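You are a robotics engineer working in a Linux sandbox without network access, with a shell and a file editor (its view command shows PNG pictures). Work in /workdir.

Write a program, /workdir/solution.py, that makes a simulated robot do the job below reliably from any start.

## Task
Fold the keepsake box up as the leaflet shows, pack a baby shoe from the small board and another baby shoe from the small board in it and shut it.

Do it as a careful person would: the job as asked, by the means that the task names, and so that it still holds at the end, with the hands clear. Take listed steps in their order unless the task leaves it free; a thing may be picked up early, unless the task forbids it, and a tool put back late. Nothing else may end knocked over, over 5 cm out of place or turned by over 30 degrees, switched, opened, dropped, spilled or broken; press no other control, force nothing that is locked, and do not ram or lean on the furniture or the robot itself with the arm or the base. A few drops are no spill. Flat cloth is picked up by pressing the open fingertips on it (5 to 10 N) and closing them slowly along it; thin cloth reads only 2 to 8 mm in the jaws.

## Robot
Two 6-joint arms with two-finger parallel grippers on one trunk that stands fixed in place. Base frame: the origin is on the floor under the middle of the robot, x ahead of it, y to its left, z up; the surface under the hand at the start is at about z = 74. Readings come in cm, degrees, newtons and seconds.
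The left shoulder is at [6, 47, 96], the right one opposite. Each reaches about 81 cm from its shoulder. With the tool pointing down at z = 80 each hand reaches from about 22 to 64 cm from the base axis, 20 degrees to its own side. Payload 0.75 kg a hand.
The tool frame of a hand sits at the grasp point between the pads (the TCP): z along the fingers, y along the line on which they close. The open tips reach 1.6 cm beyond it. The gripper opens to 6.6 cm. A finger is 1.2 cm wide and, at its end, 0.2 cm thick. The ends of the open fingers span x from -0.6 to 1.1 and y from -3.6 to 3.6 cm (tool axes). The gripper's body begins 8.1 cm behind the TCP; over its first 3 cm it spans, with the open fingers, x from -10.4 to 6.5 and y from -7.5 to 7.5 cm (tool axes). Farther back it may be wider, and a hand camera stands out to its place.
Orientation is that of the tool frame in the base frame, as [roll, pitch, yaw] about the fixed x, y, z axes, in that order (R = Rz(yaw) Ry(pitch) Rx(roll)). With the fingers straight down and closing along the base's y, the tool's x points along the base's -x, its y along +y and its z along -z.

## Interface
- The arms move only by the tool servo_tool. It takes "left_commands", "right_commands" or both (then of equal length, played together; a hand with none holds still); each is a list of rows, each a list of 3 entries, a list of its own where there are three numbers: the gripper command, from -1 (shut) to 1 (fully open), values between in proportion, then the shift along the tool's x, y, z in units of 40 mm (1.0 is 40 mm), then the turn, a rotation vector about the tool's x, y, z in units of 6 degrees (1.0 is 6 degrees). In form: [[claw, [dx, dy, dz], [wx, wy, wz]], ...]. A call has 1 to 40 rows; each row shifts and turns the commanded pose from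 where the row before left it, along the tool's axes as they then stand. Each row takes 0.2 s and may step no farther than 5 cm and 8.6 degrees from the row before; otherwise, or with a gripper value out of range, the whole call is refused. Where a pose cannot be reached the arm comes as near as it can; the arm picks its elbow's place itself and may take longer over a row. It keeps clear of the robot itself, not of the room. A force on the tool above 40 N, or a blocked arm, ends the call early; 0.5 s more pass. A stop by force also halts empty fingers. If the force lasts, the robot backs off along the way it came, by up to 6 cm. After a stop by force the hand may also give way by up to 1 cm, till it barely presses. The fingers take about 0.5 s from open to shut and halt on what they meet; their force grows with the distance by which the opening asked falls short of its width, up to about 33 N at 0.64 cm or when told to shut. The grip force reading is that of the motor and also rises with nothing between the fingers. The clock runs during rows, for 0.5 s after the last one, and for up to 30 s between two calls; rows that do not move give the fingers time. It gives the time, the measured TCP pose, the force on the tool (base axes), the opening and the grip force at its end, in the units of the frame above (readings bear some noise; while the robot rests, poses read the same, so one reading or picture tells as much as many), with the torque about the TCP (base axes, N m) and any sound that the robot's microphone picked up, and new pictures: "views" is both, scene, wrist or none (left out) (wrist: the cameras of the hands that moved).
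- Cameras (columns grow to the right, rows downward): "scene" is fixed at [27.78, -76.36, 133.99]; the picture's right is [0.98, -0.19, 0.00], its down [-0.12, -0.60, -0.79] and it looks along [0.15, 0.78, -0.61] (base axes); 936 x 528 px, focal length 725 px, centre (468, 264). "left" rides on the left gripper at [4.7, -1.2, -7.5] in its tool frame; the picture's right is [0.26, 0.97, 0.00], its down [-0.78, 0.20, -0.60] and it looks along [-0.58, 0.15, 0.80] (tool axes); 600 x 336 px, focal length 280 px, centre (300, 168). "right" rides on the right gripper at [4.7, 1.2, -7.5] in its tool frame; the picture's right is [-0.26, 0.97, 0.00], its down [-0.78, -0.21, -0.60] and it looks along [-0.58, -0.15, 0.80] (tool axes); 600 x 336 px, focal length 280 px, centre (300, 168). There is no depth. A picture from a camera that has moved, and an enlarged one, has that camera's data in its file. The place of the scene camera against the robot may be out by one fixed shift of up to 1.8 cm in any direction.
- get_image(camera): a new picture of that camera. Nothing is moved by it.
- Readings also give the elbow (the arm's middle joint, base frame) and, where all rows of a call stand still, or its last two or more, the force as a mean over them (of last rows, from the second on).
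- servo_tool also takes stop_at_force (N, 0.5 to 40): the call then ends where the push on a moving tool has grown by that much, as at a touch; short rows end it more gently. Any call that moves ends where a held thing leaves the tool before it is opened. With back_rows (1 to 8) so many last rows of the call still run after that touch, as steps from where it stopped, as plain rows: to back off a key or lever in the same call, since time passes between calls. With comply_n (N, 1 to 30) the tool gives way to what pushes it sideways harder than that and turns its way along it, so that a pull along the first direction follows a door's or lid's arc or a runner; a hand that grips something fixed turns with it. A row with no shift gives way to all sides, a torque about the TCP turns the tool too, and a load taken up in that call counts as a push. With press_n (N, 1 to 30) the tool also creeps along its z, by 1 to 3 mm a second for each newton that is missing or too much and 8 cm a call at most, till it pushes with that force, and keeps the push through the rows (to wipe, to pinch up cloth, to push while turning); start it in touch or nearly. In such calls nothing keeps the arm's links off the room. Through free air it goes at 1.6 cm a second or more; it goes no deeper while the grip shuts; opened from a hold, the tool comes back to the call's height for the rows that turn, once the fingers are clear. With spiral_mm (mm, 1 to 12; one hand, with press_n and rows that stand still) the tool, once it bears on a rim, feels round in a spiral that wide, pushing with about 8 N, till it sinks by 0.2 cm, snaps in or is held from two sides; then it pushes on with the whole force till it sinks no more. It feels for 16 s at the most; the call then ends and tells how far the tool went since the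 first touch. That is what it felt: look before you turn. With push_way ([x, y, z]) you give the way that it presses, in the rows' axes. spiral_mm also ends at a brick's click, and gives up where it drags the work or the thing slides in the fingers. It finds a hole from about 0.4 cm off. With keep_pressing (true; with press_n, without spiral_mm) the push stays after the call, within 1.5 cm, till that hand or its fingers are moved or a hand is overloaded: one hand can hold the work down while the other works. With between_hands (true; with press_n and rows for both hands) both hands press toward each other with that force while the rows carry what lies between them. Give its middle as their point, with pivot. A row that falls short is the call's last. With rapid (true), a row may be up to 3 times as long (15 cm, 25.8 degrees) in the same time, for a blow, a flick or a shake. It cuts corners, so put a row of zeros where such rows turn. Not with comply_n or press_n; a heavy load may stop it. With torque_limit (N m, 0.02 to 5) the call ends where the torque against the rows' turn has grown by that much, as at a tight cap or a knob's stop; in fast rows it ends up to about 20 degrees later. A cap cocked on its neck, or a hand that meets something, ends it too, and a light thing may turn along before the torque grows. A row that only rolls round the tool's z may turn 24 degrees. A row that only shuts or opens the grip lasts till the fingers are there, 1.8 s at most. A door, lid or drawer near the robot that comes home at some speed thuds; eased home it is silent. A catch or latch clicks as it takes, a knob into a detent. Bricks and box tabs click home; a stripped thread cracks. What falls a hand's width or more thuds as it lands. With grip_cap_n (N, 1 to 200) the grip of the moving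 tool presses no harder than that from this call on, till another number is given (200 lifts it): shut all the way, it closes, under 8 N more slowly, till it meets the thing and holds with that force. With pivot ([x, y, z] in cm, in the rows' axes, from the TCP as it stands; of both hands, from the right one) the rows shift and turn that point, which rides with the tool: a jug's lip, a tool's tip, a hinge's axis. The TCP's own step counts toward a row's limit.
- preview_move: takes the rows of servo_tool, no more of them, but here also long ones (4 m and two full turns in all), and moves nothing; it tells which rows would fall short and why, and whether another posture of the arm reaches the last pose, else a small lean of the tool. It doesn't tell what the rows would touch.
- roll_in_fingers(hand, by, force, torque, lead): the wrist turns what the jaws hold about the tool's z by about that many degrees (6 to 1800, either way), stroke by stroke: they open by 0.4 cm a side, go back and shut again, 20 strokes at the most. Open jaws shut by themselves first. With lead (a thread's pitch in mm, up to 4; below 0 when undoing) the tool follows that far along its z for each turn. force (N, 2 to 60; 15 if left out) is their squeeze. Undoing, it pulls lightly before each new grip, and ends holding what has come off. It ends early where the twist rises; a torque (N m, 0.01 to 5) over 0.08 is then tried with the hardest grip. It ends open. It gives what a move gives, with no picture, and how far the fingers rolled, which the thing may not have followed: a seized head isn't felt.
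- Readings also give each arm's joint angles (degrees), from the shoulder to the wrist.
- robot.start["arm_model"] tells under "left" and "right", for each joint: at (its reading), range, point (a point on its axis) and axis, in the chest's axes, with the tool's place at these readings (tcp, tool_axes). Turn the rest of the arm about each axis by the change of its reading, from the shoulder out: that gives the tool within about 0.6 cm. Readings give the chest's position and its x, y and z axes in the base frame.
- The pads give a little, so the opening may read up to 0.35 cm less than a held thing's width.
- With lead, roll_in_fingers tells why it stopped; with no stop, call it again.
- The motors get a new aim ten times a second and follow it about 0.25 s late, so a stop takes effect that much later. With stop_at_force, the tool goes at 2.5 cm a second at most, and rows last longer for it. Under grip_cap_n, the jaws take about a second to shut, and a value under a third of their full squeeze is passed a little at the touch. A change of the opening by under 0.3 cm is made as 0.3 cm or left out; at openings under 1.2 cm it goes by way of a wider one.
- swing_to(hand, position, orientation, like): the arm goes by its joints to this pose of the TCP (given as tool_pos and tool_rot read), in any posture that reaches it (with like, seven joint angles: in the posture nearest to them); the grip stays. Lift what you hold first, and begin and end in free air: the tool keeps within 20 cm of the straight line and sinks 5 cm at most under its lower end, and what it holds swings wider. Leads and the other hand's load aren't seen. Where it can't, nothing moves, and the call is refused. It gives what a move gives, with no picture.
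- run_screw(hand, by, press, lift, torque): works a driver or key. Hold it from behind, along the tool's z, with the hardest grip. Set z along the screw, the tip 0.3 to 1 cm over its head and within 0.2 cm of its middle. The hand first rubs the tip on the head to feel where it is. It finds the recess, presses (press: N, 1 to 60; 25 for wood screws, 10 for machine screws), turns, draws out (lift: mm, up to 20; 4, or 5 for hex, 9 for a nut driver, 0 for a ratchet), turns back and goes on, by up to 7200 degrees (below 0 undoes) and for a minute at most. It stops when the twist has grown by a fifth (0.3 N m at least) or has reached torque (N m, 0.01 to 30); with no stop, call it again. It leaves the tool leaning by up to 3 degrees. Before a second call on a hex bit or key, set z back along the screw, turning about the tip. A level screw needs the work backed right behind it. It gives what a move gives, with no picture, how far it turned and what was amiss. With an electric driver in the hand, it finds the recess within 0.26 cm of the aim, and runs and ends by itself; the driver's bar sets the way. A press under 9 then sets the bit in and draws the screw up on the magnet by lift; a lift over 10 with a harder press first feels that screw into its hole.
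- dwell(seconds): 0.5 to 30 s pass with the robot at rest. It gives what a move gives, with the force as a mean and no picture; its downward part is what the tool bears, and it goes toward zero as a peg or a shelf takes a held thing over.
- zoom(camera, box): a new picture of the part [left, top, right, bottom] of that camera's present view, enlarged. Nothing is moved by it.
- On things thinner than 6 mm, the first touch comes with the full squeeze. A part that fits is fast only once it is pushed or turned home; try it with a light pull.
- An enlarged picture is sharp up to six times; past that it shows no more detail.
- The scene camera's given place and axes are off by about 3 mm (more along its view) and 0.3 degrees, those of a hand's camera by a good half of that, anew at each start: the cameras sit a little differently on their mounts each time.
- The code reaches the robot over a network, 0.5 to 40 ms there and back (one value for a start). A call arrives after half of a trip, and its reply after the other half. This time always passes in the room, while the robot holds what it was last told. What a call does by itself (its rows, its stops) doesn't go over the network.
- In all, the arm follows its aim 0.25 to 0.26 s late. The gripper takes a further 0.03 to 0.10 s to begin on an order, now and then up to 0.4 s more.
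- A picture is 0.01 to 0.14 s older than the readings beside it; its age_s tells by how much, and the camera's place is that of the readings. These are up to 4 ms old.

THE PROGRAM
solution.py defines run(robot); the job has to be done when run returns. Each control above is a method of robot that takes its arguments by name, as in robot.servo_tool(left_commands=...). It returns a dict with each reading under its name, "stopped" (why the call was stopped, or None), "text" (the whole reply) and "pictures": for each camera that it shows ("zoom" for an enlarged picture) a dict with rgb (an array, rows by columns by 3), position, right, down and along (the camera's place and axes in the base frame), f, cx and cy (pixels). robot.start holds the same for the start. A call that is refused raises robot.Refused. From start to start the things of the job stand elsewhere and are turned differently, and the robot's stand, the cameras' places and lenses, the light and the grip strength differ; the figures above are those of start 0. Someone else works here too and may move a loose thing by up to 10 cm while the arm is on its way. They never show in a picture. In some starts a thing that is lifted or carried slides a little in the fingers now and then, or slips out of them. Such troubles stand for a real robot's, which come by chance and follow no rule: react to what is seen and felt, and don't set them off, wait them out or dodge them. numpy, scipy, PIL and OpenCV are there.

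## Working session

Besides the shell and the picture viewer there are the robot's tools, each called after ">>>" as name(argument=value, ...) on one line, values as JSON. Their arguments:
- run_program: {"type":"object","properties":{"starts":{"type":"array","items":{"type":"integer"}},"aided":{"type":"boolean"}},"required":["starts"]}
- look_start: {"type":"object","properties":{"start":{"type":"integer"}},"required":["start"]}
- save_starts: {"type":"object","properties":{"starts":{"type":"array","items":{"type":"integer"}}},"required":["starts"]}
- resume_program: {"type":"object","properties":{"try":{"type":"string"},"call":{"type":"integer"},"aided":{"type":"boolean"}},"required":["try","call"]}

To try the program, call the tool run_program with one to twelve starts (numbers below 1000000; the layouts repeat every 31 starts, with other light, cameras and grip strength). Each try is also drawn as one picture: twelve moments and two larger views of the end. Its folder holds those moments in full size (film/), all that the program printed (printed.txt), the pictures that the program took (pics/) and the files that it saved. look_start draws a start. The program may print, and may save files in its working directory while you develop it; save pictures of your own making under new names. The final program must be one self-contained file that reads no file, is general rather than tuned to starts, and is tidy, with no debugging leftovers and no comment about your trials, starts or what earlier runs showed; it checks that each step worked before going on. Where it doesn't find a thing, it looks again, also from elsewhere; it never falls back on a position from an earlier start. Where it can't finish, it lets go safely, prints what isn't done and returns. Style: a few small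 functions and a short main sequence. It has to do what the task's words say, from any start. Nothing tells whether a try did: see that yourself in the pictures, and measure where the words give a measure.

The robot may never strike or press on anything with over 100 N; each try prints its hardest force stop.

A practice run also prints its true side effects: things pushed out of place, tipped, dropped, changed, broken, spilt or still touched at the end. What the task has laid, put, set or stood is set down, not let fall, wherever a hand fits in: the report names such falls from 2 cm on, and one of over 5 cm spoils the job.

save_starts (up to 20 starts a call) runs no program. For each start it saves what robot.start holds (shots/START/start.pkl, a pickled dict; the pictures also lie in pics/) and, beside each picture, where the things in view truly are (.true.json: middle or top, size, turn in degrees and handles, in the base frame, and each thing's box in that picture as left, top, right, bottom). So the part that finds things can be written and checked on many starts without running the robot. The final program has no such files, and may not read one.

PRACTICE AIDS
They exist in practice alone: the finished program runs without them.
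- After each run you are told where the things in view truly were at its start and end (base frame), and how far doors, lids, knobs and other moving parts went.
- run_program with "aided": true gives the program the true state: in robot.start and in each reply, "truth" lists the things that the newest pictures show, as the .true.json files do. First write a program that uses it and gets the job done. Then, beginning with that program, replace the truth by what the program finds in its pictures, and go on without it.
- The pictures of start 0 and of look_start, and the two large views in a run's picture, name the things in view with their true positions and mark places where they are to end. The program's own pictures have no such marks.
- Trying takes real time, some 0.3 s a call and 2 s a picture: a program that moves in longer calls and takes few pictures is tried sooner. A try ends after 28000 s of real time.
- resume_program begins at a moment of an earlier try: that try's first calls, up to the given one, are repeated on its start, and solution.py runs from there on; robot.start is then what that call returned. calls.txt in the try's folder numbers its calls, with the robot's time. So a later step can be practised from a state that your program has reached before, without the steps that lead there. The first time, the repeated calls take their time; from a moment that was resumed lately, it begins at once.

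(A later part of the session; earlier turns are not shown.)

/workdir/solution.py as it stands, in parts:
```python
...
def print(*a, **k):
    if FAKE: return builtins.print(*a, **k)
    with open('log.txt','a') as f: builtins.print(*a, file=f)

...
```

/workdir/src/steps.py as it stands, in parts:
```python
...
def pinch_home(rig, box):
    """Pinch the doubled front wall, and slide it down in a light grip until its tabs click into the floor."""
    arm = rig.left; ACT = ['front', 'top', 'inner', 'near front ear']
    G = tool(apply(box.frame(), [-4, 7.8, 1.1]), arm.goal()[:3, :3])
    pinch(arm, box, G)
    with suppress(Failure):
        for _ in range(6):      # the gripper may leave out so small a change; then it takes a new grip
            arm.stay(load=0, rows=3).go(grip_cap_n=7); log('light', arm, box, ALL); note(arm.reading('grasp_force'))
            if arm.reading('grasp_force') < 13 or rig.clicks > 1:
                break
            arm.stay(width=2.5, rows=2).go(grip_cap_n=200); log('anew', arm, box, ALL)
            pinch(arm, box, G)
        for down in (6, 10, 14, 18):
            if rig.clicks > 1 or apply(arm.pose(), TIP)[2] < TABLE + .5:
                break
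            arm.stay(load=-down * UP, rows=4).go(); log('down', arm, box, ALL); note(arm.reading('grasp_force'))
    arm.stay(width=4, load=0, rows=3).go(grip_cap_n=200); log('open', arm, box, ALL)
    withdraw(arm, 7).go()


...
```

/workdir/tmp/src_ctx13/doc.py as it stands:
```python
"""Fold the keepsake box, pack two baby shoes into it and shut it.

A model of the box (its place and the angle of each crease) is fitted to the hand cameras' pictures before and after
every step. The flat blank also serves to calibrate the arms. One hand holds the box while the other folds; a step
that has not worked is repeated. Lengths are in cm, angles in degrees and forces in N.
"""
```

```bash
cd /workdir; d=$(ls -d runs/* | sort | tail -1); echo $d; cut -c1-200 $d/log.txt
```

```text
runs/102_start127
#381 look approach [167, 24] [35.4 -9.5  0.1] moved [ 0.1 -0.1  0.2] err [ 0.5 -0.5  0.1] !top:81(70) !inner:99(108)
#384 astride [-4.1  7.5  1.5] F[-0.8  0.2  0.4] w4.0 inner=108 front=90 top=70 fw=90 fbe=90 nw=90 ffe=90 nbe=91 [35.0, -9.0, 0.0]
#385 pinch [-3.6  8.1  1.3] F[-0.9 -3.1 -0.3] w0.85 inner=111 front=90 top=69 fw=90 fbe=90 ffe=90 nw=90 nbe=91 [35.0, -9.0, 0.0]
#385 13.9
#386 light [-3.6  8.1  1.3] F[-1.   5.8  5.2] w0.85 inner=111 front=90 top=70 fw=90 fbe=90 ffe=90 nw=90 nbe=91 [35.0, -9.0, 0.0]
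#386 13.7
#387 anew [-3.6  8.   1.3] F[ 0.4 -1.9 -0.2] w2.53 inner=109 front=90 top=70 fw=90 fbe=90 ffe=90 nw=90 nbe=91 [35.0, -9.0, 0.0]
#388 pinch [-3.5  8.1  1.3] F[ 1.  -6.5 -1.2] w0.82 inner=106 front=90 top=74 fw=89 fbe=90 ffe=90 nw=89 nbe=91 [35.0, -9.0, 0.0]
#388 26.7
#389 light [-3.5  8.1  1.3] F[-3.1  9.5  3.1] w0.89 inner=106 front=90 top=74 fw=89 fbe=90 ffe=90 nw=89 nbe=91 [35.0, -9.0, 0.0]
#389 8.2
#390 down [-3.5  8.1  1.3] F[-0.7  2.8 10.6] w0.89 inner=101 front=90 top=79 fw=89 fbe=90 ffe=90 nw=89 nbe=91 [35.0, -9.0, 0.0]
#390 9.0
SOUND 391 heard: click, click
#391 down [-3.6  8.1  0.8] F[ 1.8 -0.9  8.3] w0.92 front=90 inner=100 top=81 fw=89 fbe=90 ffe=90 nw=89 nbe=91 [35.0, -9.0, 0.0]
#391 6.7
#392 open [-3.8  7.7  1.4] F[ 1.2 -0.2 -0.7] w3.98 inner=99 front=90 top=80 fw=89 fbe=90 nw=89 ffe=90 nbe=91 [35.0, -9.0, 0.0]
#398 look stand_back [197, 211] [35.3 -9.3 -0. ] moved [-0.1  0.2 -0.1] err [ 0.3 -0.3 -0. ]
```

```bash
cd /workdir && sed -i "s/arm.reading('grasp_force') < 13 or rig.clicks/arm.reading('grasp_force') < 12 or rig.clicks/" src/steps.py && python3 dev/final.py && python3 -c "import solution; print(solution.run)" && cp solution.py tmp/final_103.py && md5sum solution.py; ls -d runs/* | sed 's/.*start//' | sort -nu | tr '\n' ' '; echo; grep -h -A1 " grip \[" runs/09[258]*/log.txt runs/086*/log.txt | grep -v "grip\|--" | awk '{print $NF}' | sort -n | tr '\n' ' '
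```

```text
undefined set() unused {None, '__init__', '_'} 1464 lines
<function run at 0x7faa47134900>
f123c38bb48582f6ecaab69b15538bbc  solution.py
0 1 2 3 4 5 6 7 8 9 10 11 12 13 14 15 16 17 18 19 20 21 22 23 24 25 26 27 28 29 30 33 34 35 40 48 57 59 60 61 100 101 102 103 104 105 106 107 108 109 110 111 112 113 114 115 116 117 118 119 120 121 122 123 124 125 126 127 128 129 130 131 132 133 134 145 502 507 509 515 521 531 535 540 541 545 551 573 
21.7 21.7 22.2 22.4 22.5 22.9 32.0 32.3 32.3 32.4 32.5 32.5 32.6 32.6 32.6 32.7 32.7 32.7 32.7 32.9 33.0 33.0 33.1 33.1 33.3 33.3 
```

>>> run_program(starts=[135,136,137,138,139,140,141,142,143,144,146,158], aided=false)

```text
start 135: the program ran to its end; ended at 1446 s after 805 calls; force stops 0; side effects: none; picture: runs/103_start135/film.png
truly, at the start (base frame, cm): keepsake box middle [48.2, -8.9, 74.1], turned 170.0 degrees; baby shoe middle [52.5, 24.5, 76.2], turned -88.0 degrees; keepsake box inside top [48.2, -9.1, 74.3], turned 170.0 degrees; baby shoe middle [38.5, 24.7, 76.2], turned -93.0 degrees; keepsake box right side middle [37.4, -7.1, 74.1], turned to -0.0 degrees (shut 90.0, open 0.0); keepsake box right back ear middle [35.6, -17.7, 74.1], turned to 0.0 degrees (shut 90.0, open 0.0); keepsake box right front ear middle [39.3, 3.5, 74.1], turned to -0.0 degrees (shut 90.0, open 0.0); keepsake box back wall middle [46.3, -19.7, 74.1], turned to -0.0 degrees (shut 90.0, open 0.0); keepsake box right lid wing middle [34.9, -28.6, 74.1], turned to 0.0 degrees (shut 90.0, open 0.0); small board middle [45.5, 24.7, 74.2], turned -91.0 degrees; keepsake box front wall middle [50.0, 1.9, 74.1], turned to -0.0 degrees (shut 90.0, open 0.0); keepsake box wall top middle [50.5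, 4.9, 74.1], turned to -0.0 degrees (shut 90.0, open 0.0); keepsake box lid middle [44.6, -29.9, 74.1], turned to 0.0 degrees (shut 90.0, open 0.0); keepsake box inner wall middle [51.1, 7.9, 74.1], turned to -0.0 degrees (shut 90.0, open 0.0); keepsake box left side middle [58.9, -10.8, 74.1], turned to -0.0 degrees (shut 90.0, open 0.0); keepsake box left back ear middle [57.1, -21.4, 74.1], turned to 0.0 degrees (shut 90.0, open 0.0)
truly, at the end (base frame, cm): keepsake box wall top middle [35.6, 4.8, 79.7], turned to 81.2 degrees (shut 90.0, open 0.0); keepsake box front wall middle [35.6, 5.1, 76.9], turned to 89.6 degrees (shut 90.0, open 0.0); keepsake box inner wall middle [35.6, 4.4, 77.0], turned to 97.9 degrees (shut 90.0, open 0.0); small board middle [45.6, 24.5, 74.2], turned -91.0 degrees; keepsake box lid middle [35.6, -3.7, 79.3], turned to 94.3 degrees (shut 90.0, open 0.0); keepsake box right side middle [27.4, -3.0, 76.9], turned to 89.8 degrees (shut 90.0, open 0.0); keepsake box back wall middle [35.5, -11.3, 76.9], turned to 87.9 degrees (shut 90.0, open 0.0); keepsake box left side middle [43.7, -3.1, 76.9], turned to 89.6 degrees (shut 90.0, open 0.0); red network plug middle [46.3, -64.6, 75.8], turned 0.0 degrees; black power plug middle [41.5, -69.3, 75.8], turned 0.0 degrees
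truly, parts that move: keepsake box right side turns from 90 (shut) to 0 (open) degrees: -0 at the start, -0 to 154.6 on the way, 89.8 at the end; keepsake box right back ear turns from 90 (shut) to 0 (open) degrees: 0 at the start, -57.7 to 153.9 on the way, 89.5 at the end; keepsake box right front ear turns from 90 (shut) to 0 (open) degrees: -0 at the start, -57.7 to 154 on the way, 89.6 at the end; keepsake box back wall turns from 90 (shut) to 0 (open) degrees: -0 at the start, -1.5 to 90.5 on the way, 87.9 at the end; keepsake box right lid wing turns from 90 (shut) to 0 (open) degrees: 0 at the start, 0 to 160.9 on the way, 92.1 at the end; keepsake box front wall turns from 90 (shut) to 0 (open) degrees: -0 at the start, -0.9 to 90.5 on the way, 89.6 at the end; keepsake box wall top turns from 90 (shut) to 0 (open) degrees: -0 at the start, -0.1 to 98.1 on the way, 81.2 at the end; keepsake box lid turns from 90 (shut) to 0 (open) degrees: 0 at the start, -0.1 to 94.3 on the way, 94.3 at the end

start 136: the program ran to its end; ended at 1297 s after 735 calls; force stops 0; side effects: none; picture: runs/103_start136/film.png
truly, at the start (base frame, cm): keepsake box middle [42.2, -7.6, 74.1], turned -166.0 degrees; baby shoe middle [32.8, 32.8, 76.2], turned -111.0 degrees; keepsake box inside top [42.3, -7.7, 74.3], turned -166.0 degrees; baby shoe middle [46.0, 28.2, 76.2], turned -106.0 degrees; small board middle [39.4, 30.5, 74.2], turned -109.0 degrees; keepsake box right side middle [31.6, -10.2, 74.1], turned to -0.0 degrees (shut 90.0, open 0.0); keepsake box right front ear middle [29.1, 0.3, 74.1], turned to -0.0 degrees (shut 90.0, open 0.0); keepsake box front wall middle [39.6, 3.0, 74.1], turned to -0.0 degrees (shut 90.0, open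 0.0); keepsake box wall top middle [38.9, 6.0, 74.1], turned to -0.0 degrees (shut 90.0, open 0.0); keepsake box inner wall middle [38.1, 9.0, 74.1], turned to -0.0 degrees (shut 90.0, open 0.0); keepsake box right back ear middle [34.2, -20.6, 74.1], turned to 0.0 degrees (shut 90.0, open 0.0); keepsake box back wall middle [44.8, -18.2, 74.1], turned to -0.0 degrees (shut 90.0, open 0.0); keepsake box left side middle [52.8, -5.0, 74.1], turned to -0.0 degrees (shut 90.0, open 0.0); keepsake box left front ear middle [50.2, 5.5, 74.1], turned to -0.0 degrees (shut 90.0, open 0.0); keepsake box left back ear middle [55.4, -15.4, 74.1], turned to 0.0 degrees (shut 90.0, open 0.0); keepsake box right lid wing middle [37.9, -31.0, 74.1], turned to 0.0 degrees (shut 90.0, open 0.0)
truly, at the end (base frame, cm): keepsake box wall top middle [35.2, 2.7, 79.7], turned to 81.0 degrees (shut 90.0, open 0.0); keepsake box front wall middle [35.2, 3.0, 76.9], turned to 89.6 degrees (shut 90.0, open 0.0); keepsake box inner wall middle [35.1, 2.3, 77.0], turned to 98.2 degrees (shut 90.0, open 0.0); keepsake box lid flap middle [35.1, 1.8, 76.9], turned to 86.1 degrees (shut 90.0, open 0.0); small board middle [39.3, 30.2, 74.2], turned -109.0 degrees; red network plug middle [36.3, -59.6, 75.8], turned 0.0 degrees; keepsake box lid middle [35.0, -5.9, 79.4], turned to 93.8 degrees (shut 90.0, open 0.0); keepsake box right side middle [26.8, -5.0, 76.9], turned to 89.6 degrees (shut 90.0, open 0.0); keepsake box right lid wing middle [27.3, -5.4, 77.3], turned to 92.0 degrees (shut 90.0, open 0.0); keepsake box back wall middle [34.8, -13.4, 76.9], turned to 87.8 degrees (shut 90.0, open 0.0); black power plug middle [31.5, -64.3, 75.8], turned 0.0 degrees; keepsake box left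 side middle [43.1, -5.4, 76.9], turned to 90.0 degrees (shut 90.0, open 0.0); keepsake box leaflet middle [68.0, -1.3, 87.3], turned -82.0 degrees
truly, parts that move: keepsake box right side turns from 90 (shut) to 0 (open) degrees: -0 at the start, -0 to 149.9 on the way, 89.6 at the end; keepsake box right front ear turns from 90 (shut) to 0 (open) degrees: -0 at the start, -39.5 to 154.1 on the way, 89.6 at the end; keepsake box front wall turns from 90 (shut) to 0 (open) degrees: -0 at the start, -3.1 to 90.5 on the way, 89.6 at the end; keepsake box wall top turns from 90 (shut) to 0 (open) degrees: -0 at the start, -0 to 98.2 on the way, 81 at the end; keepsake box inner wall turns from 90 (shut) to 0 (open) degrees: -0 at the start, -0 to 109.6 on the way, 98.2 at the end; keepsake box right back ear turns from 90 (shut) to 0 (open) degrees: 0 at the start, -39.5 to 154.2 on the way, 89.5 at the end; keepsake box back wall turns from 90 (shut) to 0 (open) degrees: -0 at the start, -0.5 to 90.5 on the way, 87.8 at the end; keepsake box left side turns from 90 (shut) to 0 (open) degrees: -0 at the start, -0 to 158.3 on the way, 90 at the end

start 137: the program ran to its end; ended at 1518 s after 886 calls; force stops 0; side effects: none; picture: runs/103_start137/film.png
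truly, at the start (base frame, cm): keepsake box middle [42.4, -11.6, 74.1], turned 144.0 degrees; baby shoe middle [32.0, 22.4, 76.2], turned -82.0 degrees; keepsake box inside top [42.3, -11.7, 74.3], turned 144.0 degrees; baby shoe middle [45.8, 24.8, 76.2], turned -77.0 degrees; keepsake box right side middle [33.5, -5.2, 74.1], turned to -0.0 degrees (shut 90.0, open 0.0); keepsake box back wall middle [36.0, -20.4, 74.1], turned to -0.0 degrees (shut 90.0, open 0.0); keepsake box right front ear middle [39.9, 3.5, 74.1], turned to -0.0 degrees (shut 90.0, open 0.0); keepsake box lid middle [29.8, -28.8, 74.1], turned to 0.0 degrees (shut 90.0, open 0.0); keepsake box front wall middle [48.8, -2.7, 74.1], turned to -0.0 degrees (shut 90.0, open 0.0); keepsake box left side middle [51.2, -18.0, 74.1], turned to -0.0 degrees (shut 90.0, open 0.0); keepsake box left back ear middle [44.9, -26.7, 74.1], turned to 0.0 degrees (shut 90.0, open 0.0); small board middle [38.9, 23.7, 74.2], turned -80.0 degrees; keepsake box wall top middle [50.6, -0.2, 74.1], turned to -0.0 degrees (shut 90.0, open 0.0); keepsake box inner wall middle [52.4, 2.2, 74.1], turned to -0.0 degrees (shut 90.0, open 0.0); keepsake box left lid wing middle [37.6, -34.9, 74.1], turned to 0.0 degrees (shut 90.0, open 0.0); keepsake box left front ear middle [57.5, -9.3, 74.1], turned to -0.0 degrees (shut 90.0, open 0.0)
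truly, at the end (base frame, cm): keepsake box wall top middle [35.0, 2.9, 79.7], turned to 82.1 degrees (shut 90.0, open 0.0); small board middle [38.9, 23.5, 74.2], turned -80.0 degrees; keepsake box front wall middle [35.0, 3.2, 76.9], turned to 89.6 degrees (shut 90.0, open 0.0); keepsake box inner wall middle [35.0, 2.6, 77.0], turned to 98.2 degrees (shut 90.0, open 0.0); keepsake box lid middle [34.9, -5.7, 79.4], turned to 94.1 degrees (shut 90.0, open 0.0); keepsake box right side middle [26.7, -4.8, 76.9], turned to 89.7 degrees (shut 90.0, open 0.0); keepsake box right lid wing middle [27.2, -5.3, 77.2], turned to 91.5 degrees (shut 90.0, open 0.0); keepsake box back wall middle [34.7, -13.2, 76.9], turned to 87.8 degrees (shut 90.0, open 0.0); keepsake box left side middle [43.0, -5.1, 76.9], turned to 90.5 degrees (shut 90.0, open 0.0)
truly, parts that move: keepsake box right side turns from 90 (shut) to 0 (open) degrees: -0 at the start, -0.1 to 154.2 on the way, 89.7 at the end; keepsake box back wall turns from 90 (shut) to 0 (open) degrees: -0 at the start, -0.6 to 90.5 on the way, 87.8 at the end; keepsake box right front ear turns from 90 (shut) to 0 (open) degrees: -0 at the start, -54.8 to 154.8 on the way, 89.6 at the end; keepsake box lid turns from 90 (shut) to 0 (open) degrees: 0 at the start, -0.1 to 94.1 on the way, 94.1 at the end; keepsake box front wall turns from 90 (shut) to 0 (open) degrees: -0 at the start, -2.5 to 90.5 on the way, 89.6 at the end; keepsake box left side turns from 90 (shut) to 0 (open) degrees: -0 at the start, -0 to 157.6 on the way, 90.5 at the end; keepsake box left back ear turns from 90 (shut) to 0 (open) degrees: 0 at the start, -67.6 to 153.1 on the way, 89.5 at the end; keepsake box wall top turns from 90 (shut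) to 0 (open) degrees: -0 at the start, -0.1 to 98.3 on the way, 82.1 at the end

start 138: the program ran to its end; ended at 1412 s after 849 calls; force stops 6, the hardest at 59 N; side effects: baby shoe b was dropped, not set down; baby shoe was let fall 6 cm into its place; picture: runs/103_start138/film.png
truly, at the start (base frame, cm): keepsake box middle [38.4, -8.5, 74.1], turned 166.0 degrees; baby shoe middle [47.4, 23.2, 76.2], turned -83.0 degrees; keepsake box inside top [38.3, -8.7, 74.3], turned 166.0 degrees; baby shoe middle [33.5, 22.1, 76.2], turned -88.0 degrees; keepsake box right side middle [27.8, -5.8, 74.1], turned to -0.0 degrees (shut 90.0, open 0.0); keepsake box back wall middle [35.6, -19.1, 74.1], turned to -0.0 degrees (shut 90.0, open 0.0); keepsake box right back ear middle [25.1, -16.2, 74.1], turned to 0.0 degrees (shut 90.0, open 0.0); keepsake box front wall middle [41.1, 2.1, 74.1], turned to -0.0 degrees (shut 90.0, open 0.0); keepsake box left side middle [48.9, -11.2, 74.1], turned to -0.0 degrees (shut 90.0, open 0.0); keepsake box right front ear middle [30.5, 4.6, 74.1], turned to -0.0 degrees (shut 90.0, open 0.0); keepsake box left back ear middle [46.2, -21.6, 74.1], turned to 0.0 degrees (shut 90.0, open 0.0); keepsake box wall top middle [41.9, 5.1, 74.1], turned to -0.0 degrees (shut 90.0, open 0.0); keepsake box lid middle [33.1, -29.2, 74.1], turned to 0.0 degrees (shut 90.0, open 0.0); keepsake box right lid wing middle [23.5, -27.0, 74.1], turned to 0.0 degrees (shut 90.0, open 0.0); keepsake box left front ear middle [51.6, -0.8, 74.1], turned to -0.0 degrees (shut 90.0, open 0.0); keepsake box inner wall middle [42.6, 8.0, 74.1], turned to 0.0 degrees (shut 90.0, open 0.0)
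truly, at the end (base frame, cm): keepsake box middle [30.5, -7.9, 74.1], turned -177.0 degrees; baby shoe middle [31.6, -3.8, 76.2], turned 10.0 degrees; keepsake box inside top [30.5, -8.1, 74.3], turned -177.0 degrees; baby shoe middle [31.3, -10.6, 76.1], turned -85.0 degrees; keepsake box lid flap middle [32.0, -38.3, 76.0], turned to 51.7 degrees (shut 90.0, open 0.0); keepsake box right lid wing middle [23.9, -29.9, 76.3], turned to 91.6 degrees (shut 90.0, open 0.0); keepsake box left lid wing middle [38.9, -29.2, 76.3], turned to 98.8 degrees (shut 90.0, open 0.0); small board middle [40.4, 22.4, 74.2], turned -87.0 degrees; keepsake box lid middle [31.5, -29.2, 74.2], turned to -0.2 degrees (shut 90.0, open 0.0); keepsake box back wall middle [31.0, -18.9, 74.2], turned to 0.1 degrees (shut 90.0, open 0.0); keepsake box wall top middle [30.1, -0.1, 79.7], turned to 82.4 degrees (shut 90.0, open 0.0); keepsake box right back ear middle [25.6, -16.0, 76.9], turned to 89.3 degrees (shut 90.0, open 0.0); keepsake box left back ear middle [36.1, -15.5, 76.9], turned to 89.0 degrees (shut 90.0, open 0.0); keepsake box front wall middle [30.1, 0.2, 76.9], turned to 89.5 degrees (shut 90.0, open 0.0); keepsake box left front ear middle [35.3, 0.1, 76.9], turned to 89.6 degrees (shut 90.0, open 0.0); keepsake box inner wall middle [30.1, -0.5, 77.0], turned to 96.8 degrees (shut 90.0, open 0.0)
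truly, parts that move: keepsake box right side turns from 90 (shut) to 0 (open) degrees: -0 at the start, -0 to 150.7 on the way, 89.5 at the end; keepsake box back wall turns from 90 (shut) to 0 (open) degrees: -0 at the start, -2.5 to 0.3 on the way, 0.1 at the end; keepsake box right back ear turns from 90 (shut) to 0 (open) degrees: 0 at the start, -44.8 to 153.4 on the way, 89.3 at the end; keepsake box front wall turns from 90 (shut) to 0 (open) degrees: -0 at the start, -1.5 to 90.5 on the way, 89.5 at the end; keepsake box left side turns from 90 (shut) to 0 (open) degrees: -0 at the start, -0 to 158.3 on the way, 90 at the end; keepsake box right front ear turns from 90 (shut) to 0 (open) degrees: -0 at the start, -44.8 to 154.2 on the way, 89.6 at the end; keepsake box left back ear turns from 90 (shut) to 0 (open) degrees: 0 at the start, -69.1 to 153 on the way, 89 at the end; keepsake box wall top turns from 90 (shut) to 0 (open) degrees: -0 at the start, -0.1 to 98.1 on the way, 82.4 at the end
Not done: pack the shoes, shut the box (the left hand cannot reach [ 23. -10.  92.]).

start 139: the program ran to its end; ended at 1342 s after 767 calls; force stops 0; side effects: none; picture: runs/103_start139/film.png
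truly, at the start (base frame, cm): keepsake box middle [42.7, -6.3, 74.1], turned -166.0 degrees; baby shoe middle [32.0, 23.7, 76.2], turned -84.0 degrees; keepsake box inside top [42.7, -6.5, 74.3], turned -166.0 degrees; baby shoe middle [45.9, 25.6, 76.2], turned -79.0 degrees; keepsake box right side middle [32.1, -9.0, 74.1], turned to -0.0 degrees (shut 90.0, open 0.0); keepsake box right back ear middle [34.7, -19.4, 74.1], turned to 0.0 degrees (shut 90.0, open 0.0); keepsake box right front ear middle [29.5, 1.4, 74.1], turned to -0.0 degrees (shut 90.0, open 0.0); keepsake box back wall middle [45.4, -16.9, 74.1], turned to -0.0 degrees (shut 90.0, open 0.0); keepsake box front wall middle [40.1, 4.3, 74.1], turned to -0.0 degrees (shut 90.0, open 0.0); keepsake box wall top middle [39.3, 7.3, 74.1], turned to -0.0 degrees (shut 90.0, open 0.0); keepsake box left side middle [53.3, -3.7, 74.1], turned to -0.0 degrees (shut 90.0, open 0.0); keepsake box right lid wing middle [38.4, -29.7, 74.1], turned to 0.0 degrees (shut 90.0, open 0.0); keepsake box inner wall middle [38.6, 10.2, 74.1], turned to -0.0 degrees (shut 90.0, open 0.0); keepsake box lid middle [47.9, -27.0, 74.1], turned to 0.0 degrees (shut 90.0, open 0.0); keepsake box left back ear middle [55.9, -14.1, 74.1], turned to 0.0 degrees (shut 90.0, open 0.0); small board middle [39.0, 24.7, 74.2], turned -82.0 degrees
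truly, at the end (base frame, cm): keepsake box wall top middle [36.1, 3.5, 79.7], turned to 86.5 degrees (shut 90.0, open 0.0); small board middle [39.2, 24.2, 74.2], turned -82.0 degrees; keepsake box front wall middle [36.1, 3.9, 76.9], turned to 89.5 degrees (shut 90.0, open 0.0); keepsake box inner wall middle [36.1, 3.2, 77.0], turned to 92.9 degrees (shut 90.0, open 0.0); keepsake box lid flap middle [36.1, 2.7, 76.8], turned to 85.3 degrees (shut 90.0, open 0.0); keepsake box lid middle [35.8, -5.0, 79.4], turned to 94.3 degrees (shut 90.0, open 0.0); keepsake box right side middle [27.7, -4.1, 76.9], turned to 89.6 degrees (shut 90.0, open 0.0); keepsake box right lid wing middle [28.2, -4.6, 77.2], turned to 90.8 degrees (shut 90.0, open 0.0); keepsake box back wall middle [35.6, -12.6, 76.9], turned to 87.8 degrees (shut 90.0, open 0.0); keepsake box left side middle [44.0, -4.5, 76.9], turned to 90.1 degrees (shut 90.0, open 0.0); red network plug middle [41.3, -64.6, 75.8], turned 0.0 degrees; black power plug middle [36.5, -69.3, 75.8], turned 0.0 degrees
truly, parts that move: keepsake box right side turns from 90 (shut) to 0 (open) degrees: -0 at the start, -0 to 152 on the way, 89.6 at the end; keepsake box right back ear turns from 90 (shut) to 0 (open) degrees: 0 at the start, -50.2 to 155.3 on the way, 89.5 at the end; keepsake box right front ear turns from 90 (shut) to 0 (open) degrees: -0 at the start, -50.2 to 153.5 on the way, 89.6 at the end; keepsake box back wall turns from 90 (shut) to 0 (open) degrees: -0 at the start, -1.2 to 90.5 on the way, 87.8 at the end; keepsake box front wall turns from 90 (shut) to 0 (open) degrees: -0 at the start, -3 to 90.5 on the way, 89.5 at the end; keepsake box wall top turns from 90 (shut) to 0 (open) degrees: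 -0 at the start, -0 to 98 on the way, 86.5 at the end; keepsake box left side turns from 90 (shut) to 0 (open) degrees: -0 at the start, -0 to 157.7 on the way, 90.1 at the end; keepsake box right lid wing turns from 90 (shut) to 0 (open) degrees: 0 at the start, 0 to 158.5 on the way, 90.8 at the end

start 140: the program ran to its end; ended at 1478 s after 839 calls; force stops 0; side effects: shoe board was pushed out of place; picture: runs/103_start140/film.png
truly, at the start (base frame, cm): keepsake box middle [36.5, -4.9, 74.1], turned -172.0 degrees; baby shoe middle [45.7, 25.9, 76.2], turned 92.0 degrees; keepsake box inside top [36.5, -5.1, 74.3], turned -172.0 degrees; baby shoe middle [31.7, 24.9, 76.2], turned 97.0 degrees; keepsake box front wall middle [35.0, 5.9, 74.1], turned to -0.0 degrees (shut 90.0, open 0.0); keepsake box wall top middle [34.5, 8.9, 74.1], turned to -0.0 degrees (shut 90.0, open 0.0); keepsake box right side middle [25.7, -6.5, 74.1], turned to -0.0 degrees (shut 90.0, open 0.0); keepsake box right front ear middle [24.2, 4.2, 74.1], turned to -0.0 degrees (shut 90.0, open 0.0); keepsake box left side middle [47.3, -3.4, 74.1], turned to -0.0 degrees (shut 90.0, open 0.0); keepsake box inner wall middle [34.1, 12.0, 74.1], turned to -0.0 degrees (shut 90.0, open 0.0); keepsake box left front ear middle [45.8, 7.2, 74.1], turned to -0.0 degrees (shut 90.0, open 0.0); keepsake box back wall middle [38.0, -15.8, 74.1], turned to -0.0 degrees (shut 90.0, open 0.0); keepsake box right back ear middle [27.2, -17.1, 74.1], turned to 0.0 degrees (shut 90.0, open 0.0); keepsake box left back ear middle [48.8, -14.1, 74.1], turned to 0.0 degrees (shut 90.0, open 0.0); small board middle [38.7, 25.4, 74.2], turned 94.0 degrees;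 keepsake box leaflet middle [65.4, -7.6, 87.3], turned -100.0 degrees
truly, at the end (base frame, cm): keepsake box middle [35.3, 33.9, 74.1], turned 177.0 degrees; baby shoe middle [35.7, 30.3, 76.1], turned 88.0 degrees; keepsake box inside top [35.3, 33.7, 74.3], turned 177.0 degrees; baby shoe middle [35.9, 36.7, 76.1], turned 88.0 degrees; keepsake box lid flap middle [34.3, 13.6, 91.8], turned to 53.4 degrees (shut 90.0, open 0.0); keepsake box lid middle [34.4, 16.8, 83.1], turned to 31.1 degrees (shut 90.0, open 0.0); keepsake box left lid wing middle [41.9, 18.0, 84.5], turned to 97.5 degrees (shut 90.0, open 0.0); keepsake box right lid wing middle [26.7, 18.8, 84.5], turned to 86.8 degrees (shut 90.0, open 0.0); keepsake box wall top middle [35.6, 41.7, 79.7], turned to 86.5 degrees (shut 90.0, open 0.0); keepsake box inner wall middle [35.6, 41.3, 77.0], turned to 92.7 degrees (shut 90.0, open 0.0); keepsake box left front ear middle [40.8, 41.5, 76.9], turned to 89.6 degrees (shut 90.0, open 0.0); small board middle [40.2, 45.7, 74.2], turned 85.0 degrees; keepsake box back wall middle [34.7, 23.3, 75.4], turned to 26.9 degrees (shut 90.0, open 0.0); keepsake box right side middle [27.1, 34.3, 76.9], turned to 89.0 degrees (shut 90.0, open 0.0); keepsake box left back ear middle [40.1, 25.8, 76.9], turned to 89.5 degrees (shut 90.0, open 0.0); keepsake box left side middle [43.4, 33.5, 76.9], turned to 90.4 degrees (shut 90.0, open 0.0)
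truly, parts that move: keepsake box front wall turns from 90 (shut) to 0 (open) degrees: -0 at the start, -3.4 to 90.5 on the way, 89.5 at the end; keepsake box wall top turns from 90 (shut) to 0 (open) degrees: -0 at the start, -0 to 98.3 on the way, 86.5 at the end; keepsake box right side turns from 90 (shut) to 0 (open) degrees: -0 at the start, -0 to 151.8 on the way, 89 at the end; keepsake box right front ear turns from 90 (shut) to 0 (open) degrees: -0 at the start, -46.3 to 153.4 on the way, 89.6 at the end; keepsake box left side turns from 90 (shut) to 0 (open) degrees: -0 at the start, -0 to 156.2 on the way, 90.4 at the end; keepsake box inner wall turns from 90 (shut) to 0 (open) degrees: -0 at the start, -0 to 109.7 on the way, 92.7 at the end; keepsake box left front ear turns from 90 (shut) to 0 (open) degrees: -0 at the start, -63.6 to 150.2 on the way, 89.6 at the end; keepsake box back wall turns from 90 (shut) to 0 (open) degrees: -0 at the start, -1 to 61.4 on the way, 26.9 at the end
Not done: shut the box (the lid is not over the box).

start 141: the program ran to its end; ended at 1285 s after 746 calls; force stops 0; side effects: none; picture: runs/103_start141/film.png
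truly, at the start (base frame, cm): keepsake box middle [42.4, -3.6, 74.1], turned -158.0 degrees; baby shoe middle [50.1, 26.9, 76.2], turned -77.0 degrees; keepsake box inside top [42.4, -3.8, 74.3], turned -158.0 degrees; baby shoe middle [36.3, 24.5, 76.2], turned -82.0 degrees; small board middle [43.2, 25.8, 74.2], turned -80.0 degrees; keepsake box inner wall middle [36.1, 12.3, 74.1], turned to -0.0 degrees (shut 90.0, open 0.0); keepsake box wall top middle [37.2, 9.4, 74.1], turned to -0.0 degrees (shut 90.0, open 0.0); keepsake box right side middle [32.2, -7.6, 74.1], turned to -0.0 degrees (shut 90.0, open 0.0); keepsake box front wall middle [38.3, 6.6, 74.1], turned to -0.0 degrees (shut 90.0, open 0.0); keepsake box right front ear middle [28.3, 2.4, 74.1], turned to -0.0 degrees (shut 90.0, open 0.0); keepsake box left front ear middle [48.5, 10.4, 74.1], turned to -0.0 degrees (shut 90.0, open 0.0); keepsake box right back ear middle [36.2, -17.6, 74.1], turned to 0.0 degrees (shut 90.0, open 0.0); keepsake box back wall middle [46.4, -13.7, 74.1], turned to -0.0 degrees (shut 90.0, open 0.0); keepsake box left side middle [52.5, 0.4, 74.1], turned to -0.0 degrees (shut 90.0, open 0.0); keepsake box right lid wing middle [41.2, -27.3, 74.1], turned to 0.0 degrees (shut 90.0, open 0.0); keepsake box lid middle [50.2, -23.4, 74.1], turned to 0.0 degrees (shut 90.0, open 0.0)
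truly, at the end (base frame, cm): keepsake box wall top middle [34.6, 3.8, 79.7], turned to 82.1 degrees (shut 90.0, open 0.0); keepsake box front wall middle [34.6, 4.1, 76.9], turned to 89.5 degrees (shut 90.0, open 0.0); keepsake box inner wall middle [34.6, 3.4, 77.0], turned to 97.0 degrees (shut 90.0, open 0.0); small board middle [43.4, 25.6, 74.2], turned -80.0 degrees; keepsake box lid middle [34.6, -4.8, 79.4], turned to 94.1 degrees (shut 90.0, open 0.0); keepsake box right side middle [26.4, -4.1, 76.9], turned to 89.6 degrees (shut 90.0, open 0.0); keepsake box right lid wing middle [26.9, -4.6, 77.3], turned to 90.5 degrees (shut 90.0, open 0.0); keepsake box back wall middle [34.6, -12.4, 76.9], turned to 87.8 degrees (shut 90.0, open 0.0); keepsake box left side middle [42.8, -4.1, 76.9], turned to 89.7 degrees (shut 90.0, open 0.0)
truly, parts that move: keepsake box inner wall turns from 90 (shut) to 0 (open) degrees: -0 at the start, -0 to 109.3 on the way, 97 at the end; keepsake box wall top turns from 90 (shut) to 0 (open) degrees: -0 at the start, -0 to 98.2 on the way, 82.1 at the end; keepsake box right side turns from 90 (shut) to 0 (open) degrees: -0 at the start, -0 to 153.3 on the way, 89.6 at the end; keepsake box front wall turns from 90 (shut) to 0 (open) degrees: -0 at the start, -1.7 to 90.5 on the way, 89.5 at the end; keepsake box right front ear turns from 90 (shut) to 0 (open) degrees: -0 at the start, -51.8 to 154.5 on the way, 89.6 at the end; keepsake box left front ear turns from 90 (shut) to 0 (open) degrees: -0 at the start, -58.7 to 153.4 on the way, 89.6 at the end; keepsake box right back ear turns from 90 (shut) to 0 (open) degrees: 0 at the start, -51.8 to 154.5 on the way, 89.5 at the end; keepsake box back wall turns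 from 90 (shut) to 0 (open) degrees: -0 at the start, -0.4 to 90.5 on the way, 87.8 at the end

start 142: the program ran to its end; ended at 1262 s after 713 calls; force stops 0; side effects: none; picture: runs/103_start142/film.png
truly, at the start (base frame, cm): keepsake box middle [40.1, -0.9, 74.1], turned -176.0 degrees; baby shoe middle [38.7, 29.8, 76.2], turned 74.0 degrees; keepsake box inside top [40.1, -1.1, 74.3], turned -176.0 degrees; baby shoe middle [52.0, 25.2, 76.2], turned 69.0 degrees; keepsake box right side middle [29.2, -1.8, 74.1], turned to -0.0 degrees (shut 90.0, open 0.0); keepsake box right front ear middle [28.4, 8.9, 74.1], turned to -0.0 degrees (shut 90.0, open 0.0); keepsake box front wall middle [39.3, 10.0, 74.1], turned to -0.0 degrees (shut 90.0, open 0.0); keepsake box right back ear middle [30.1, -12.5, 74.1], turned to 0.0 degrees (shut 90.0, open 0.0); small board middle [45.3, 27.4, 74.2], turned 71.0 degrees; keepsake box wall top middle [39.0, 13.0, 74.1], turned to -0.0 degrees (shut 90.0, open 0.0); keepsake box back wall middle [40.9, -11.8, 74.1], turned to -0.0 degrees (shut 90.0, open 0.0); keepsake box left side middle [51.0, -0.1, 74.1], turned to -0.0 degrees (shut 90.0, open 0.0); keepsake box inner wall middle [38.8, 16.1, 74.1], turned to -0.0 degrees (shut 90.0, open 0.0); keepsake box left front ear middle [50.1, 10.6, 74.1], turned to -0.0 degrees (shut 90.0, open 0.0); keepsake box left back ear middle [51.8, -10.8, 74.1], turned to 0.0 degrees (shut 90.0, open 0.0); keepsake box lid middle [41.8, -22.2, 74.1], turned to 0.0 degrees (shut 90.0, open 0.0)
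truly, at the end (base frame, cm): keepsake box wall top middle [34.4, 3.3, 79.7], turned to 81.2 degrees (shut 90.0, open 0.0); keepsake box front wall middle [34.5, 3.6, 76.9], turned to 89.6 degrees (shut 90.0, open 0.0); keepsake box inner wall middle [34.4, 2.9, 77.0], turned to 97.9 degrees (shut 90.0, open 0.0); keepsake box lid flap middle [34.4, 2.4, 77.0], turned to 86.2 degrees (shut 90.0, open 0.0); small board middle [45.3, 27.5, 74.2], turned 71.0 degrees; keepsake box lid middle [34.2, -5.3, 79.5], turned to 93.6 degrees (shut 90.0, open 0.0); keepsake box right side middle [26.1, -4.4, 76.9], turned to 89.5 degrees (shut 90.0, open 0.0); keepsake box right lid wing middle [26.6, -4.8, 77.3], turned to 91.2 degrees (shut 90.0, open 0.0); keepsake box back wall middle [34.0, -12.8, 76.9], turned to 87.8 degrees (shut 90.0, open 0.0); keepsake box left side middle [42.4, -4.8, 76.9], turned to 89.9 degrees (shut 90.0, open 0.0)
truly, parts that move: keepsake box right side turns from 90 (shut) to 0 (open) degrees: -0 at the start, -0 to 151.4 on the way, 89.5 at the end; keepsake box right front ear turns from 90 (shut) to 0 (open) degrees: -0 at the start, -44.8 to 153.6 on the way, 89.6 at the end; keepsake box front wall turns from 90 (shut) to 0 (open) degrees: -0 at the start, -3.4 to 90.5 on the way, 89.6 at the end; keepsake box right back ear turns from 90 (shut) to 0 (open) degrees: 0 at the start, -44.8 to 153.7 on the way, 89.7 at the end; keepsake box wall top turns from 90 (shut) to 0 (open) degrees: -0 at the start, -0 to 98.2 on the way, 81.2 at the end; keepsake box back wall turns from 90 (shut) to 0 (open) degrees: -0 at the start, -1.1 to 90.4 on the way, 87.8 at the end; keepsake box left side turns from 90 (shut) to 0 (open) degrees: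 -0 at the start, -0 to 158.5 on the way, 89.9 at the end; keepsake box inner wall turns from 90 (shut) to 0 (open) degrees: -0 at the start, -0 to 103.3 on the way, 97.9 at the end

start 143: the program ran to its end; ended at 1333 s after 763 calls; force stops 0; side effects: none; picture: runs/103_start143/film.png
truly, at the start (base frame, cm): keepsake box middle [48.5, -1.7, 74.1], turned -174.0 degrees; baby shoe middle [53.6, 32.6, 76.2], turned -80.0 degrees; keepsake box inside top [48.5, -1.9, 74.3], turned -174.0 degrees; baby shoe middle [39.7, 31.0, 76.2], turned -85.0 degrees; keepsake box right side middle [37.6, -2.9, 74.1], turned to -0.0 degrees (shut 90.0, open 0.0); keepsake box right front ear middle [36.5, 7.8, 74.1], turned to -0.0 degrees (shut 90.0, open 0.0); keepsake box right back ear middle [38.8, -13.6, 74.1], turned to 0.0 degrees (shut 90.0, open 0.0); small board middle [46.6, 31.8, 74.2], turned -83.0 degrees; keepsake box front wall middle [47.3, 9.2, 74.1], turned to -0.0 degrees (shut 90.0, open 0.0); keepsake box back wall middle [49.7, -12.5, 74.1], turned to -0.0 degrees (shut 90.0, open 0.0); keepsake box wall top middle [46.9, 12.3, 74.1], turned to -0.0 degrees (shut 90.0, open 0.0); keepsake box inner wall middle [46.6, 15.3, 74.1], turned to -0.0 degrees (shut 90.0, open 0.0); keepsake box right lid wing middle [41.1, -24.3, 74.1], turned to 0.0 degrees (shut 90.0, open 0.0); keepsake box left side middle [59.3, -0.5, 74.1], turned to -0.0 degrees (shut 90.0, open 0.0); keepsake box lid middle [50.8, -22.9, 74.1], turned to 0.0 degrees (shut 90.0, open 0.0); keepsake box left front ear middle [58.1, 10.2, 74.1], turned to -0.0 degrees (shut 90.0, open 0.0)
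truly, at the end (base frame, cm): keepsake box wall top middle [35.4, 3.6, 79.7], turned to 80.7 degrees (shut 90.0, open 0.0); keepsake box front wall middle [35.4, 4.0, 76.9], turned to 89.6 degrees (shut 90.0, open 0.0); keepsake box inner wall middle [35.4, 3.3, 77.0], turned to 98.4 degrees (shut 90.0, open 0.0); small board middle [46.8, 31.7, 74.2], turned -84.0 degrees; keepsake box lid middle [35.4, -4.9, 79.4], turned to 93.8 degrees (shut 90.0, open 0.0); keepsake box right side middle [27.2, -4.2, 76.9], turned to 89.5 degrees (shut 90.0, open 0.0); keepsake box right lid wing middle [27.7, -4.6, 77.3], turned to 90.4 degrees (shut 90.0, open 0.0); keepsake box back wall middle [35.3, -12.5, 76.9], turned to 87.8 degrees (shut 90.0, open 0.0); keepsake box left side middle [43.5, -4.3, 76.9], turned to 89.8 degrees (shut 90.0, open 0.0)
truly, parts that move: keepsake box right side turns from 90 (shut) to 0 (open) degrees: -0 at the start, -0 to 149.1 on the way, 89.5 at the end; keepsake box right front ear turns from 90 (shut) to 0 (open) degrees: -0 at the start, -38.3 to 152.8 on the way, 89.6 at the end; keepsake box right back ear turns from 90 (shut) to 0 (open) degrees: 0 at the start, -38.2 to 153.2 on the way, 89.5 at the end; keepsake box front wall turns from 90 (shut) to 0 (open) degrees: -0 at the start, -1.5 to 90.5 on the way, 89.6 at the end; keepsake box back wall turns from 90 (shut) to 0 (open) degrees: -0 at the start, -1.5 to 90.5 on the way, 87.8 at the end; keepsake box wall top turns from 90 (shut) to 0 (open) degrees: -0 at the start, -0.1 to 98.1 on the way, 80.7 at the end; keepsake box inner wall turns from 90 (shut) to 0 (open) degrees: -0 at the start, -0 to 109.2 on the way, 98.4 at the end; keepsake box right lid wing turns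 from 90 (shut) to 0 (open) degrees: 0 at the start, 0 to 158.8 on the way, 90.4 at the end

start 144: the program ran to its end; ended at 1411 s after 787 calls; force stops 0; side effects: none; picture: runs/103_start144/film.png
truly, at the start (base frame, cm): keepsake box middle [41.3, -2.1, 74.1], turned 161.0 degrees; baby shoe middle [31.8, 32.0, 76.2], turned -104.0 degrees; keepsake box inside top [41.2, -2.2, 74.3], turned 161.0 degrees; baby shoe middle [45.5, 29.2, 76.2], turned -99.0 degrees; keepsake box right side middle [30.9, 1.4, 74.1], turned to -0.0 degrees (shut 90.0, open 0.0); small board middle [38.7, 30.7, 74.2], turned -102.0 degrees; keepsake box right back ear middle [27.5, -8.8, 74.1], turned to 0.0 degrees (shut 90.0, open 0.0); keepsake box back wall middle [37.8, -12.4, 74.1], turned to -0.0 degrees (shut 90.0, open 0.0); keepsake box right front ear middle [34.4, 11.6, 74.1], turned to -0.0 degrees (shut 90.0, open 0.0); keepsake box front wall middle [44.8, 8.3, 74.1], turned to -0.0 degrees (shut 90.0, open 0.0); keepsake box wall top middle [45.7, 11.2, 74.1], turned to -0.0 degrees (shut 90.0, open 0.0); keepsake box left side middle [51.6, -5.5, 74.1], turned to -0.0 degrees (shut 90.0, open 0.0); keepsake box inner wall middle [46.7, 14.1, 74.1], turned to -0.0 degrees (shut 90.0, open 0.0); keepsake box left back ear middle [48.2, -15.7, 74.1], turned to 0.0 degrees (shut 90.0, open 0.0); keepsake box left front ear middle [55.0, 4.7, 74.1], turned to -0.0 degrees (shut 90.0, open 0.0); keepsake box right lid wing middle [25.1, -19.5, 74.1], turned to 0.0 degrees (shut 90.0, open 0.0)
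truly, at the end (base frame, cm): keepsake box wall top middle [35.9, 3.1, 79.7], turned to 81.4 degrees (shut 90.0, open 0.0); keepsake box front wall middle [35.9, 3.4, 76.9], turned to 89.6 degrees (shut 90.0, open 0.0); keepsake box inner wall middle [35.8, 2.7, 77.0], turned to 98.1 degrees (shut 90.0, open 0.0); small board middle [38.8, 30.6, 74.2], turned -102.0 degrees; keepsake box lid middle [35.7, -5.5, 79.4], turned to 94.1 degrees (shut 90.0, open 0.0); keepsake box right side middle [27.6, -4.7, 76.9], turned to 89.6 degrees (shut 90.0, open 0.0); keepsake box right lid wing middle [28.1, -5.1, 77.3], turned to 90.1 degrees (shut 90.0, open 0.0); keepsake box back wall middle [35.6, -13.0, 76.9], turned to 87.8 degrees (shut 90.0, open 0.0); keepsake box left side middle [43.9, -4.9, 76.9], turned to 90.0 degrees (shut 90.0, open 0.0); keepsake box leaflet middle [70.5, 10.6, 87.3], turned -82.0 degrees
truly, parts that move: keepsake box right side turns from 90 (shut) to 0 (open) degrees: -0 at the start, -0 to 150.4 on the way, 89.6 at the end; keepsake box right back ear turns from 90 (shut) to 0 (open) degrees: 0 at the start, -40.4 to 153 on the way, 89.5 at the end; keepsake box back wall turns from 90 (shut) to 0 (open) degrees: -0 at the start, -1 to 90.5 on the way, 87.8 at the end; keepsake box right front ear turns from 90 (shut) to 0 (open) degrees: -0 at the start, -40.5 to 153.2 on the way, 89.6 at the end; keepsake box front wall turns from 90 (shut) to 0 (open) degrees: -0 at the start, -1.6 to 90.5 on the way, 89.6 at the end; keepsake box wall top turns from 90 (shut) to 0 (open) degrees: -0 at the start, -0 to 98.1 on the way, 81.4 at the end; keepsake box left side turns from 90 (shut) to 0 (open) degrees: -0 at the start, -0 to 149.9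 on the way, 90 at the end; keepsake box inner wall turns from 90 (shut) to 0 (open) degrees: -0 at the start, -0 to 109.7 on the way, 98.1 at the end

start 146: the program ran to its end; ended at 1422 s after 774 calls; force stops 1, the hardest at 40 N; side effects: none; picture: runs/103_start146/film.png
truly, at the start (base frame, cm): keepsake box middle [44.9, 0.4, 74.1], turned 171.0 degrees; baby shoe middle [43.8, 26.4, 76.2], turned 77.0 degrees; keepsake box inside top [44.9, 0.2, 74.3], turned 171.0 degrees; baby shoe middle [57.3, 22.4, 76.2], turned 72.0 degrees; keepsake box right back ear middle [32.4, -8.5, 74.1], turned to 0.0 degrees (shut 90.0, open 0.0); keepsake box right side middle [34.1, 2.1, 74.1], turned to -0.0 degrees (shut 90.0, open 0.0); keepsake box back wall middle [43.2, -10.4, 74.1], turned to -0.0 degrees (shut 90.0, open 0.0); keepsake box right lid wing middle [31.8, -19.5, 74.1], turned to 0.0 degrees (shut 90.0, open 0.0); keepsake box lid middle [41.5, -20.7, 74.1], turned to 0.0 degrees (shut 90.0, open 0.0); keepsake box right front ear middle [35.8, 12.7, 74.1], turned to -0.0 degrees (shut 90.0, open 0.0); small board middle [50.5, 24.3, 74.2], turned 74.0 degrees; keepsake box front wall middle [46.6, 11.2, 74.1], turned to -0.0 degrees (shut 90.0, open 0.0); keepsake box left back ear middle [54.0, -12.0, 74.1], turned to 0.0 degrees (shut 90.0, open 0.0); keepsake box inner wall middle [47.6, 17.2, 74.1], turned to 0.0 degrees (shut 90.0, open 0.0); keepsake box left side middle [55.7, -1.4, 74.1], turned to -0.0 degrees (shut 90.0, open 0.0); keepsake box wall top middle [47.1, 14.2, 74.1], turned to -0.0 degrees (shut 90.0, open 0.0)
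truly, at the end (base frame, cm): keepsake box wall top middle [37.2, -2.4, 79.7], turned to 81.5 degrees (shut 90.0, open 0.0); keepsake box front wall middle [37.2, -2.1, 76.9], turned to 89.5 degrees (shut 90.0, open 0.0); keepsake box inner wall middle [37.2, -2.8, 77.0], turned to 97.7 degrees (shut 90.0, open 0.0); keepsake box lid flap middle [37.2, -3.2, 77.2], turned to 86.9 degrees (shut 90.0, open 0.0); keepsake box back wall middle [37.1, -18.5, 76.9], turned to 87.8 degrees (shut 90.0, open 0.0); small board middle [50.6, 24.2, 74.2], turned 74.0 degrees; keepsake box lid middle [37.1, -11.0, 79.6], turned to 92.9 degrees (shut 90.0, open 0.0); keepsake box right lid wing middle [29.4, -10.6, 77.4], turned to 89.7 degrees (shut 90.0, open 0.0); keepsake box right side middle [29.0, -10.2, 76.9], turned to 89.4 degrees (shut 90.0, open 0.0); keepsake box left side middle [45.3, -10.3, 76.9], turned to 90.7 degrees (shut 90.0, open 0.0)
truly, parts that move: keepsake box right back ear turns from 90 (shut) to 0 (open) degrees: 0 at the start, -42.2 to 154 on the way, 89.5 at the end; keepsake box right side turns from 90 (shut) to 0 (open) degrees: -0 at the start, -0 to 150.1 on the way, 89.4 at the end; keepsake box back wall turns from 90 (shut) to 0 (open) degrees: -0 at the start, -0.7 to 90.5 on the way, 87.8 at the end; keepsake box right lid wing turns from 90 (shut) to 0 (open) degrees: 0 at the start, 0 to 162.5 on the way, 89.7 at the end; keepsake box lid turns from 90 (shut) to 0 (open) degrees: 0 at the start, -0.1 to 92.9 on the way, 92.9 at the end; keepsake box right front ear turns from 90 (shut) to 0 (open) degrees: -0 at the start, -42.3 to 154.3 on the way, 89.6 at the end; keepsake box front wall turns from 90 (shut) to 0 (open) degrees: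 -0 at the start, -2.1 to 90.5 on the way, 89.5 at the end; keepsake box left back ear turns from 90 (shut) to 0 (open) degrees: 0 at the start, -68.1 to 152.4 on the way, 89.5 at the end

start 158: the program ran to its end; ended at 1279 s after 730 calls; force stops 0; side effects: none; picture: runs/103_start158/film.png
truly, at the start (base frame, cm): keepsake box middle [32.7, 6.4, 74.1], turned -179.0 degrees; baby shoe middle [50.8, 30.1, 76.2], turned 80.0 degrees; keepsake box inside top [32.7, 6.3, 74.3], turned -179.0 degrees; baby shoe middle [36.9, 32.0, 76.2], turned 85.0 degrees; keepsake box right side middle [21.8, 6.2, 74.1], turned to -0.0 degrees (shut 90.0, open 0.0); keepsake box back wall middle [32.9, -4.5, 74.1], turned to -0.0 degrees (shut 90.0, open 0.0); keepsake box right back ear middle [22.0, -4.5, 74.1], turned to 0.0 degrees (shut 90.0, open 0.0); keepsake box front wall middle [32.5, 17.4, 74.1], turned to -0.0 degrees (shut 90.0, open 0.0); keepsake box right front ear middle [21.7, 17.0, 74.1], turned to -0.0 degrees (shut 90.0, open 0.0); keepsake box left side middle [43.7, 6.6, 74.1], turned to -0.0 degrees (shut 90.0, open 0.0); keepsake box left back ear middle [43.8, -4.1, 74.1], turned to 0.0 degrees (shut 90.0, open 0.0); keepsake box wall top middle [32.5, 20.4, 74.1], turned to -0.0 degrees (shut 90.0, open 0.0); keepsake box lid middle [33.1, -14.9, 74.1], turned to 0.0 degrees (shut 90.0, open 0.0); keepsake box right lid wing middle [23.3, -15.4, 74.1], turned to 0.0 degrees (shut 90.0, open 0.0); keepsake box inner wall middle [32.4, 23.5, 74.1], turned to -0.0 degrees (shut 90.0, open 0.0); keepsake box left front ear middle [43.4, 17.4, 74.1], turned to -0.0 degrees (shut 90.0, open 0.0)
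truly, at the end (base frame, cm): keepsake box wall top middle [34.4, 3.7, 79.7], turned to 80.9 degrees (shut 90.0, open 0.0); keepsake box front wall middle [34.4, 4.1, 76.9], turned to 89.6 degrees (shut 90.0, open 0.0); keepsake box inner wall middle [34.4, 3.4, 77.0], turned to 98.2 degrees (shut 90.0, open 0.0); small board middle [43.8, 30.7, 74.2], turned 82.0 degrees; keepsake box lid middle [34.4, -4.8, 79.4], turned to 93.8 degrees (shut 90.0, open 0.0); keepsake box right side middle [26.2, -4.1, 76.9], turned to 89.6 degrees (shut 90.0, open 0.0); keepsake box right lid wing middle [26.7, -4.5, 77.3], turned to 90.9 degrees (shut 90.0, open 0.0); keepsake box back wall middle [34.3, -12.4, 76.9], turned to 87.8 degrees (shut 90.0, open 0.0); keepsake box left side middle [42.5, -4.2, 76.9], turned to 90.2 degrees (shut 90.0, open 0.0); keepsake box leaflet middle [67.4, -1.5, 87.3], turned -71.0 degrees
truly, parts that move: keepsake box right side turns from 90 (shut) to 0 (open) degrees: -0 at the start, -0 to 153.3 on the way, 89.6 at the end; keepsake box back wall turns from 90 (shut) to 0 (open) degrees: -0 at the start, -1.1 to 90.5 on the way, 87.8 at the end; keepsake box right back ear turns from 90 (shut) to 0 (open) degrees: 0 at the start, -51.5 to 154.4 on the way, 89.5 at the end; keepsake box front wall turns from 90 (shut) to 0 (open) degrees: -0 at the start, -2 to 90.5 on the way, 89.6 at the end; keepsake box right front ear turns from 90 (shut) to 0 (open) degrees: -0 at the start, -51.5 to 154.3 on the way, 89.6 at the end; keepsake box left side turns from 90 (shut) to 0 (open) degrees: -0 at the start, -0 to 157.5 on the way, 90.2 at the end; keepsake box left back ear turns from 90 (shut) to 0 (open) degrees: 0 at the start, -66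 to 152.8 on the way, 89.5 at the end; keepsake box wall top turns from 90 (shut) to 0 (open) degrees: -0 at the start, -0 to 98.2 on the way, 80.9 at the end
```

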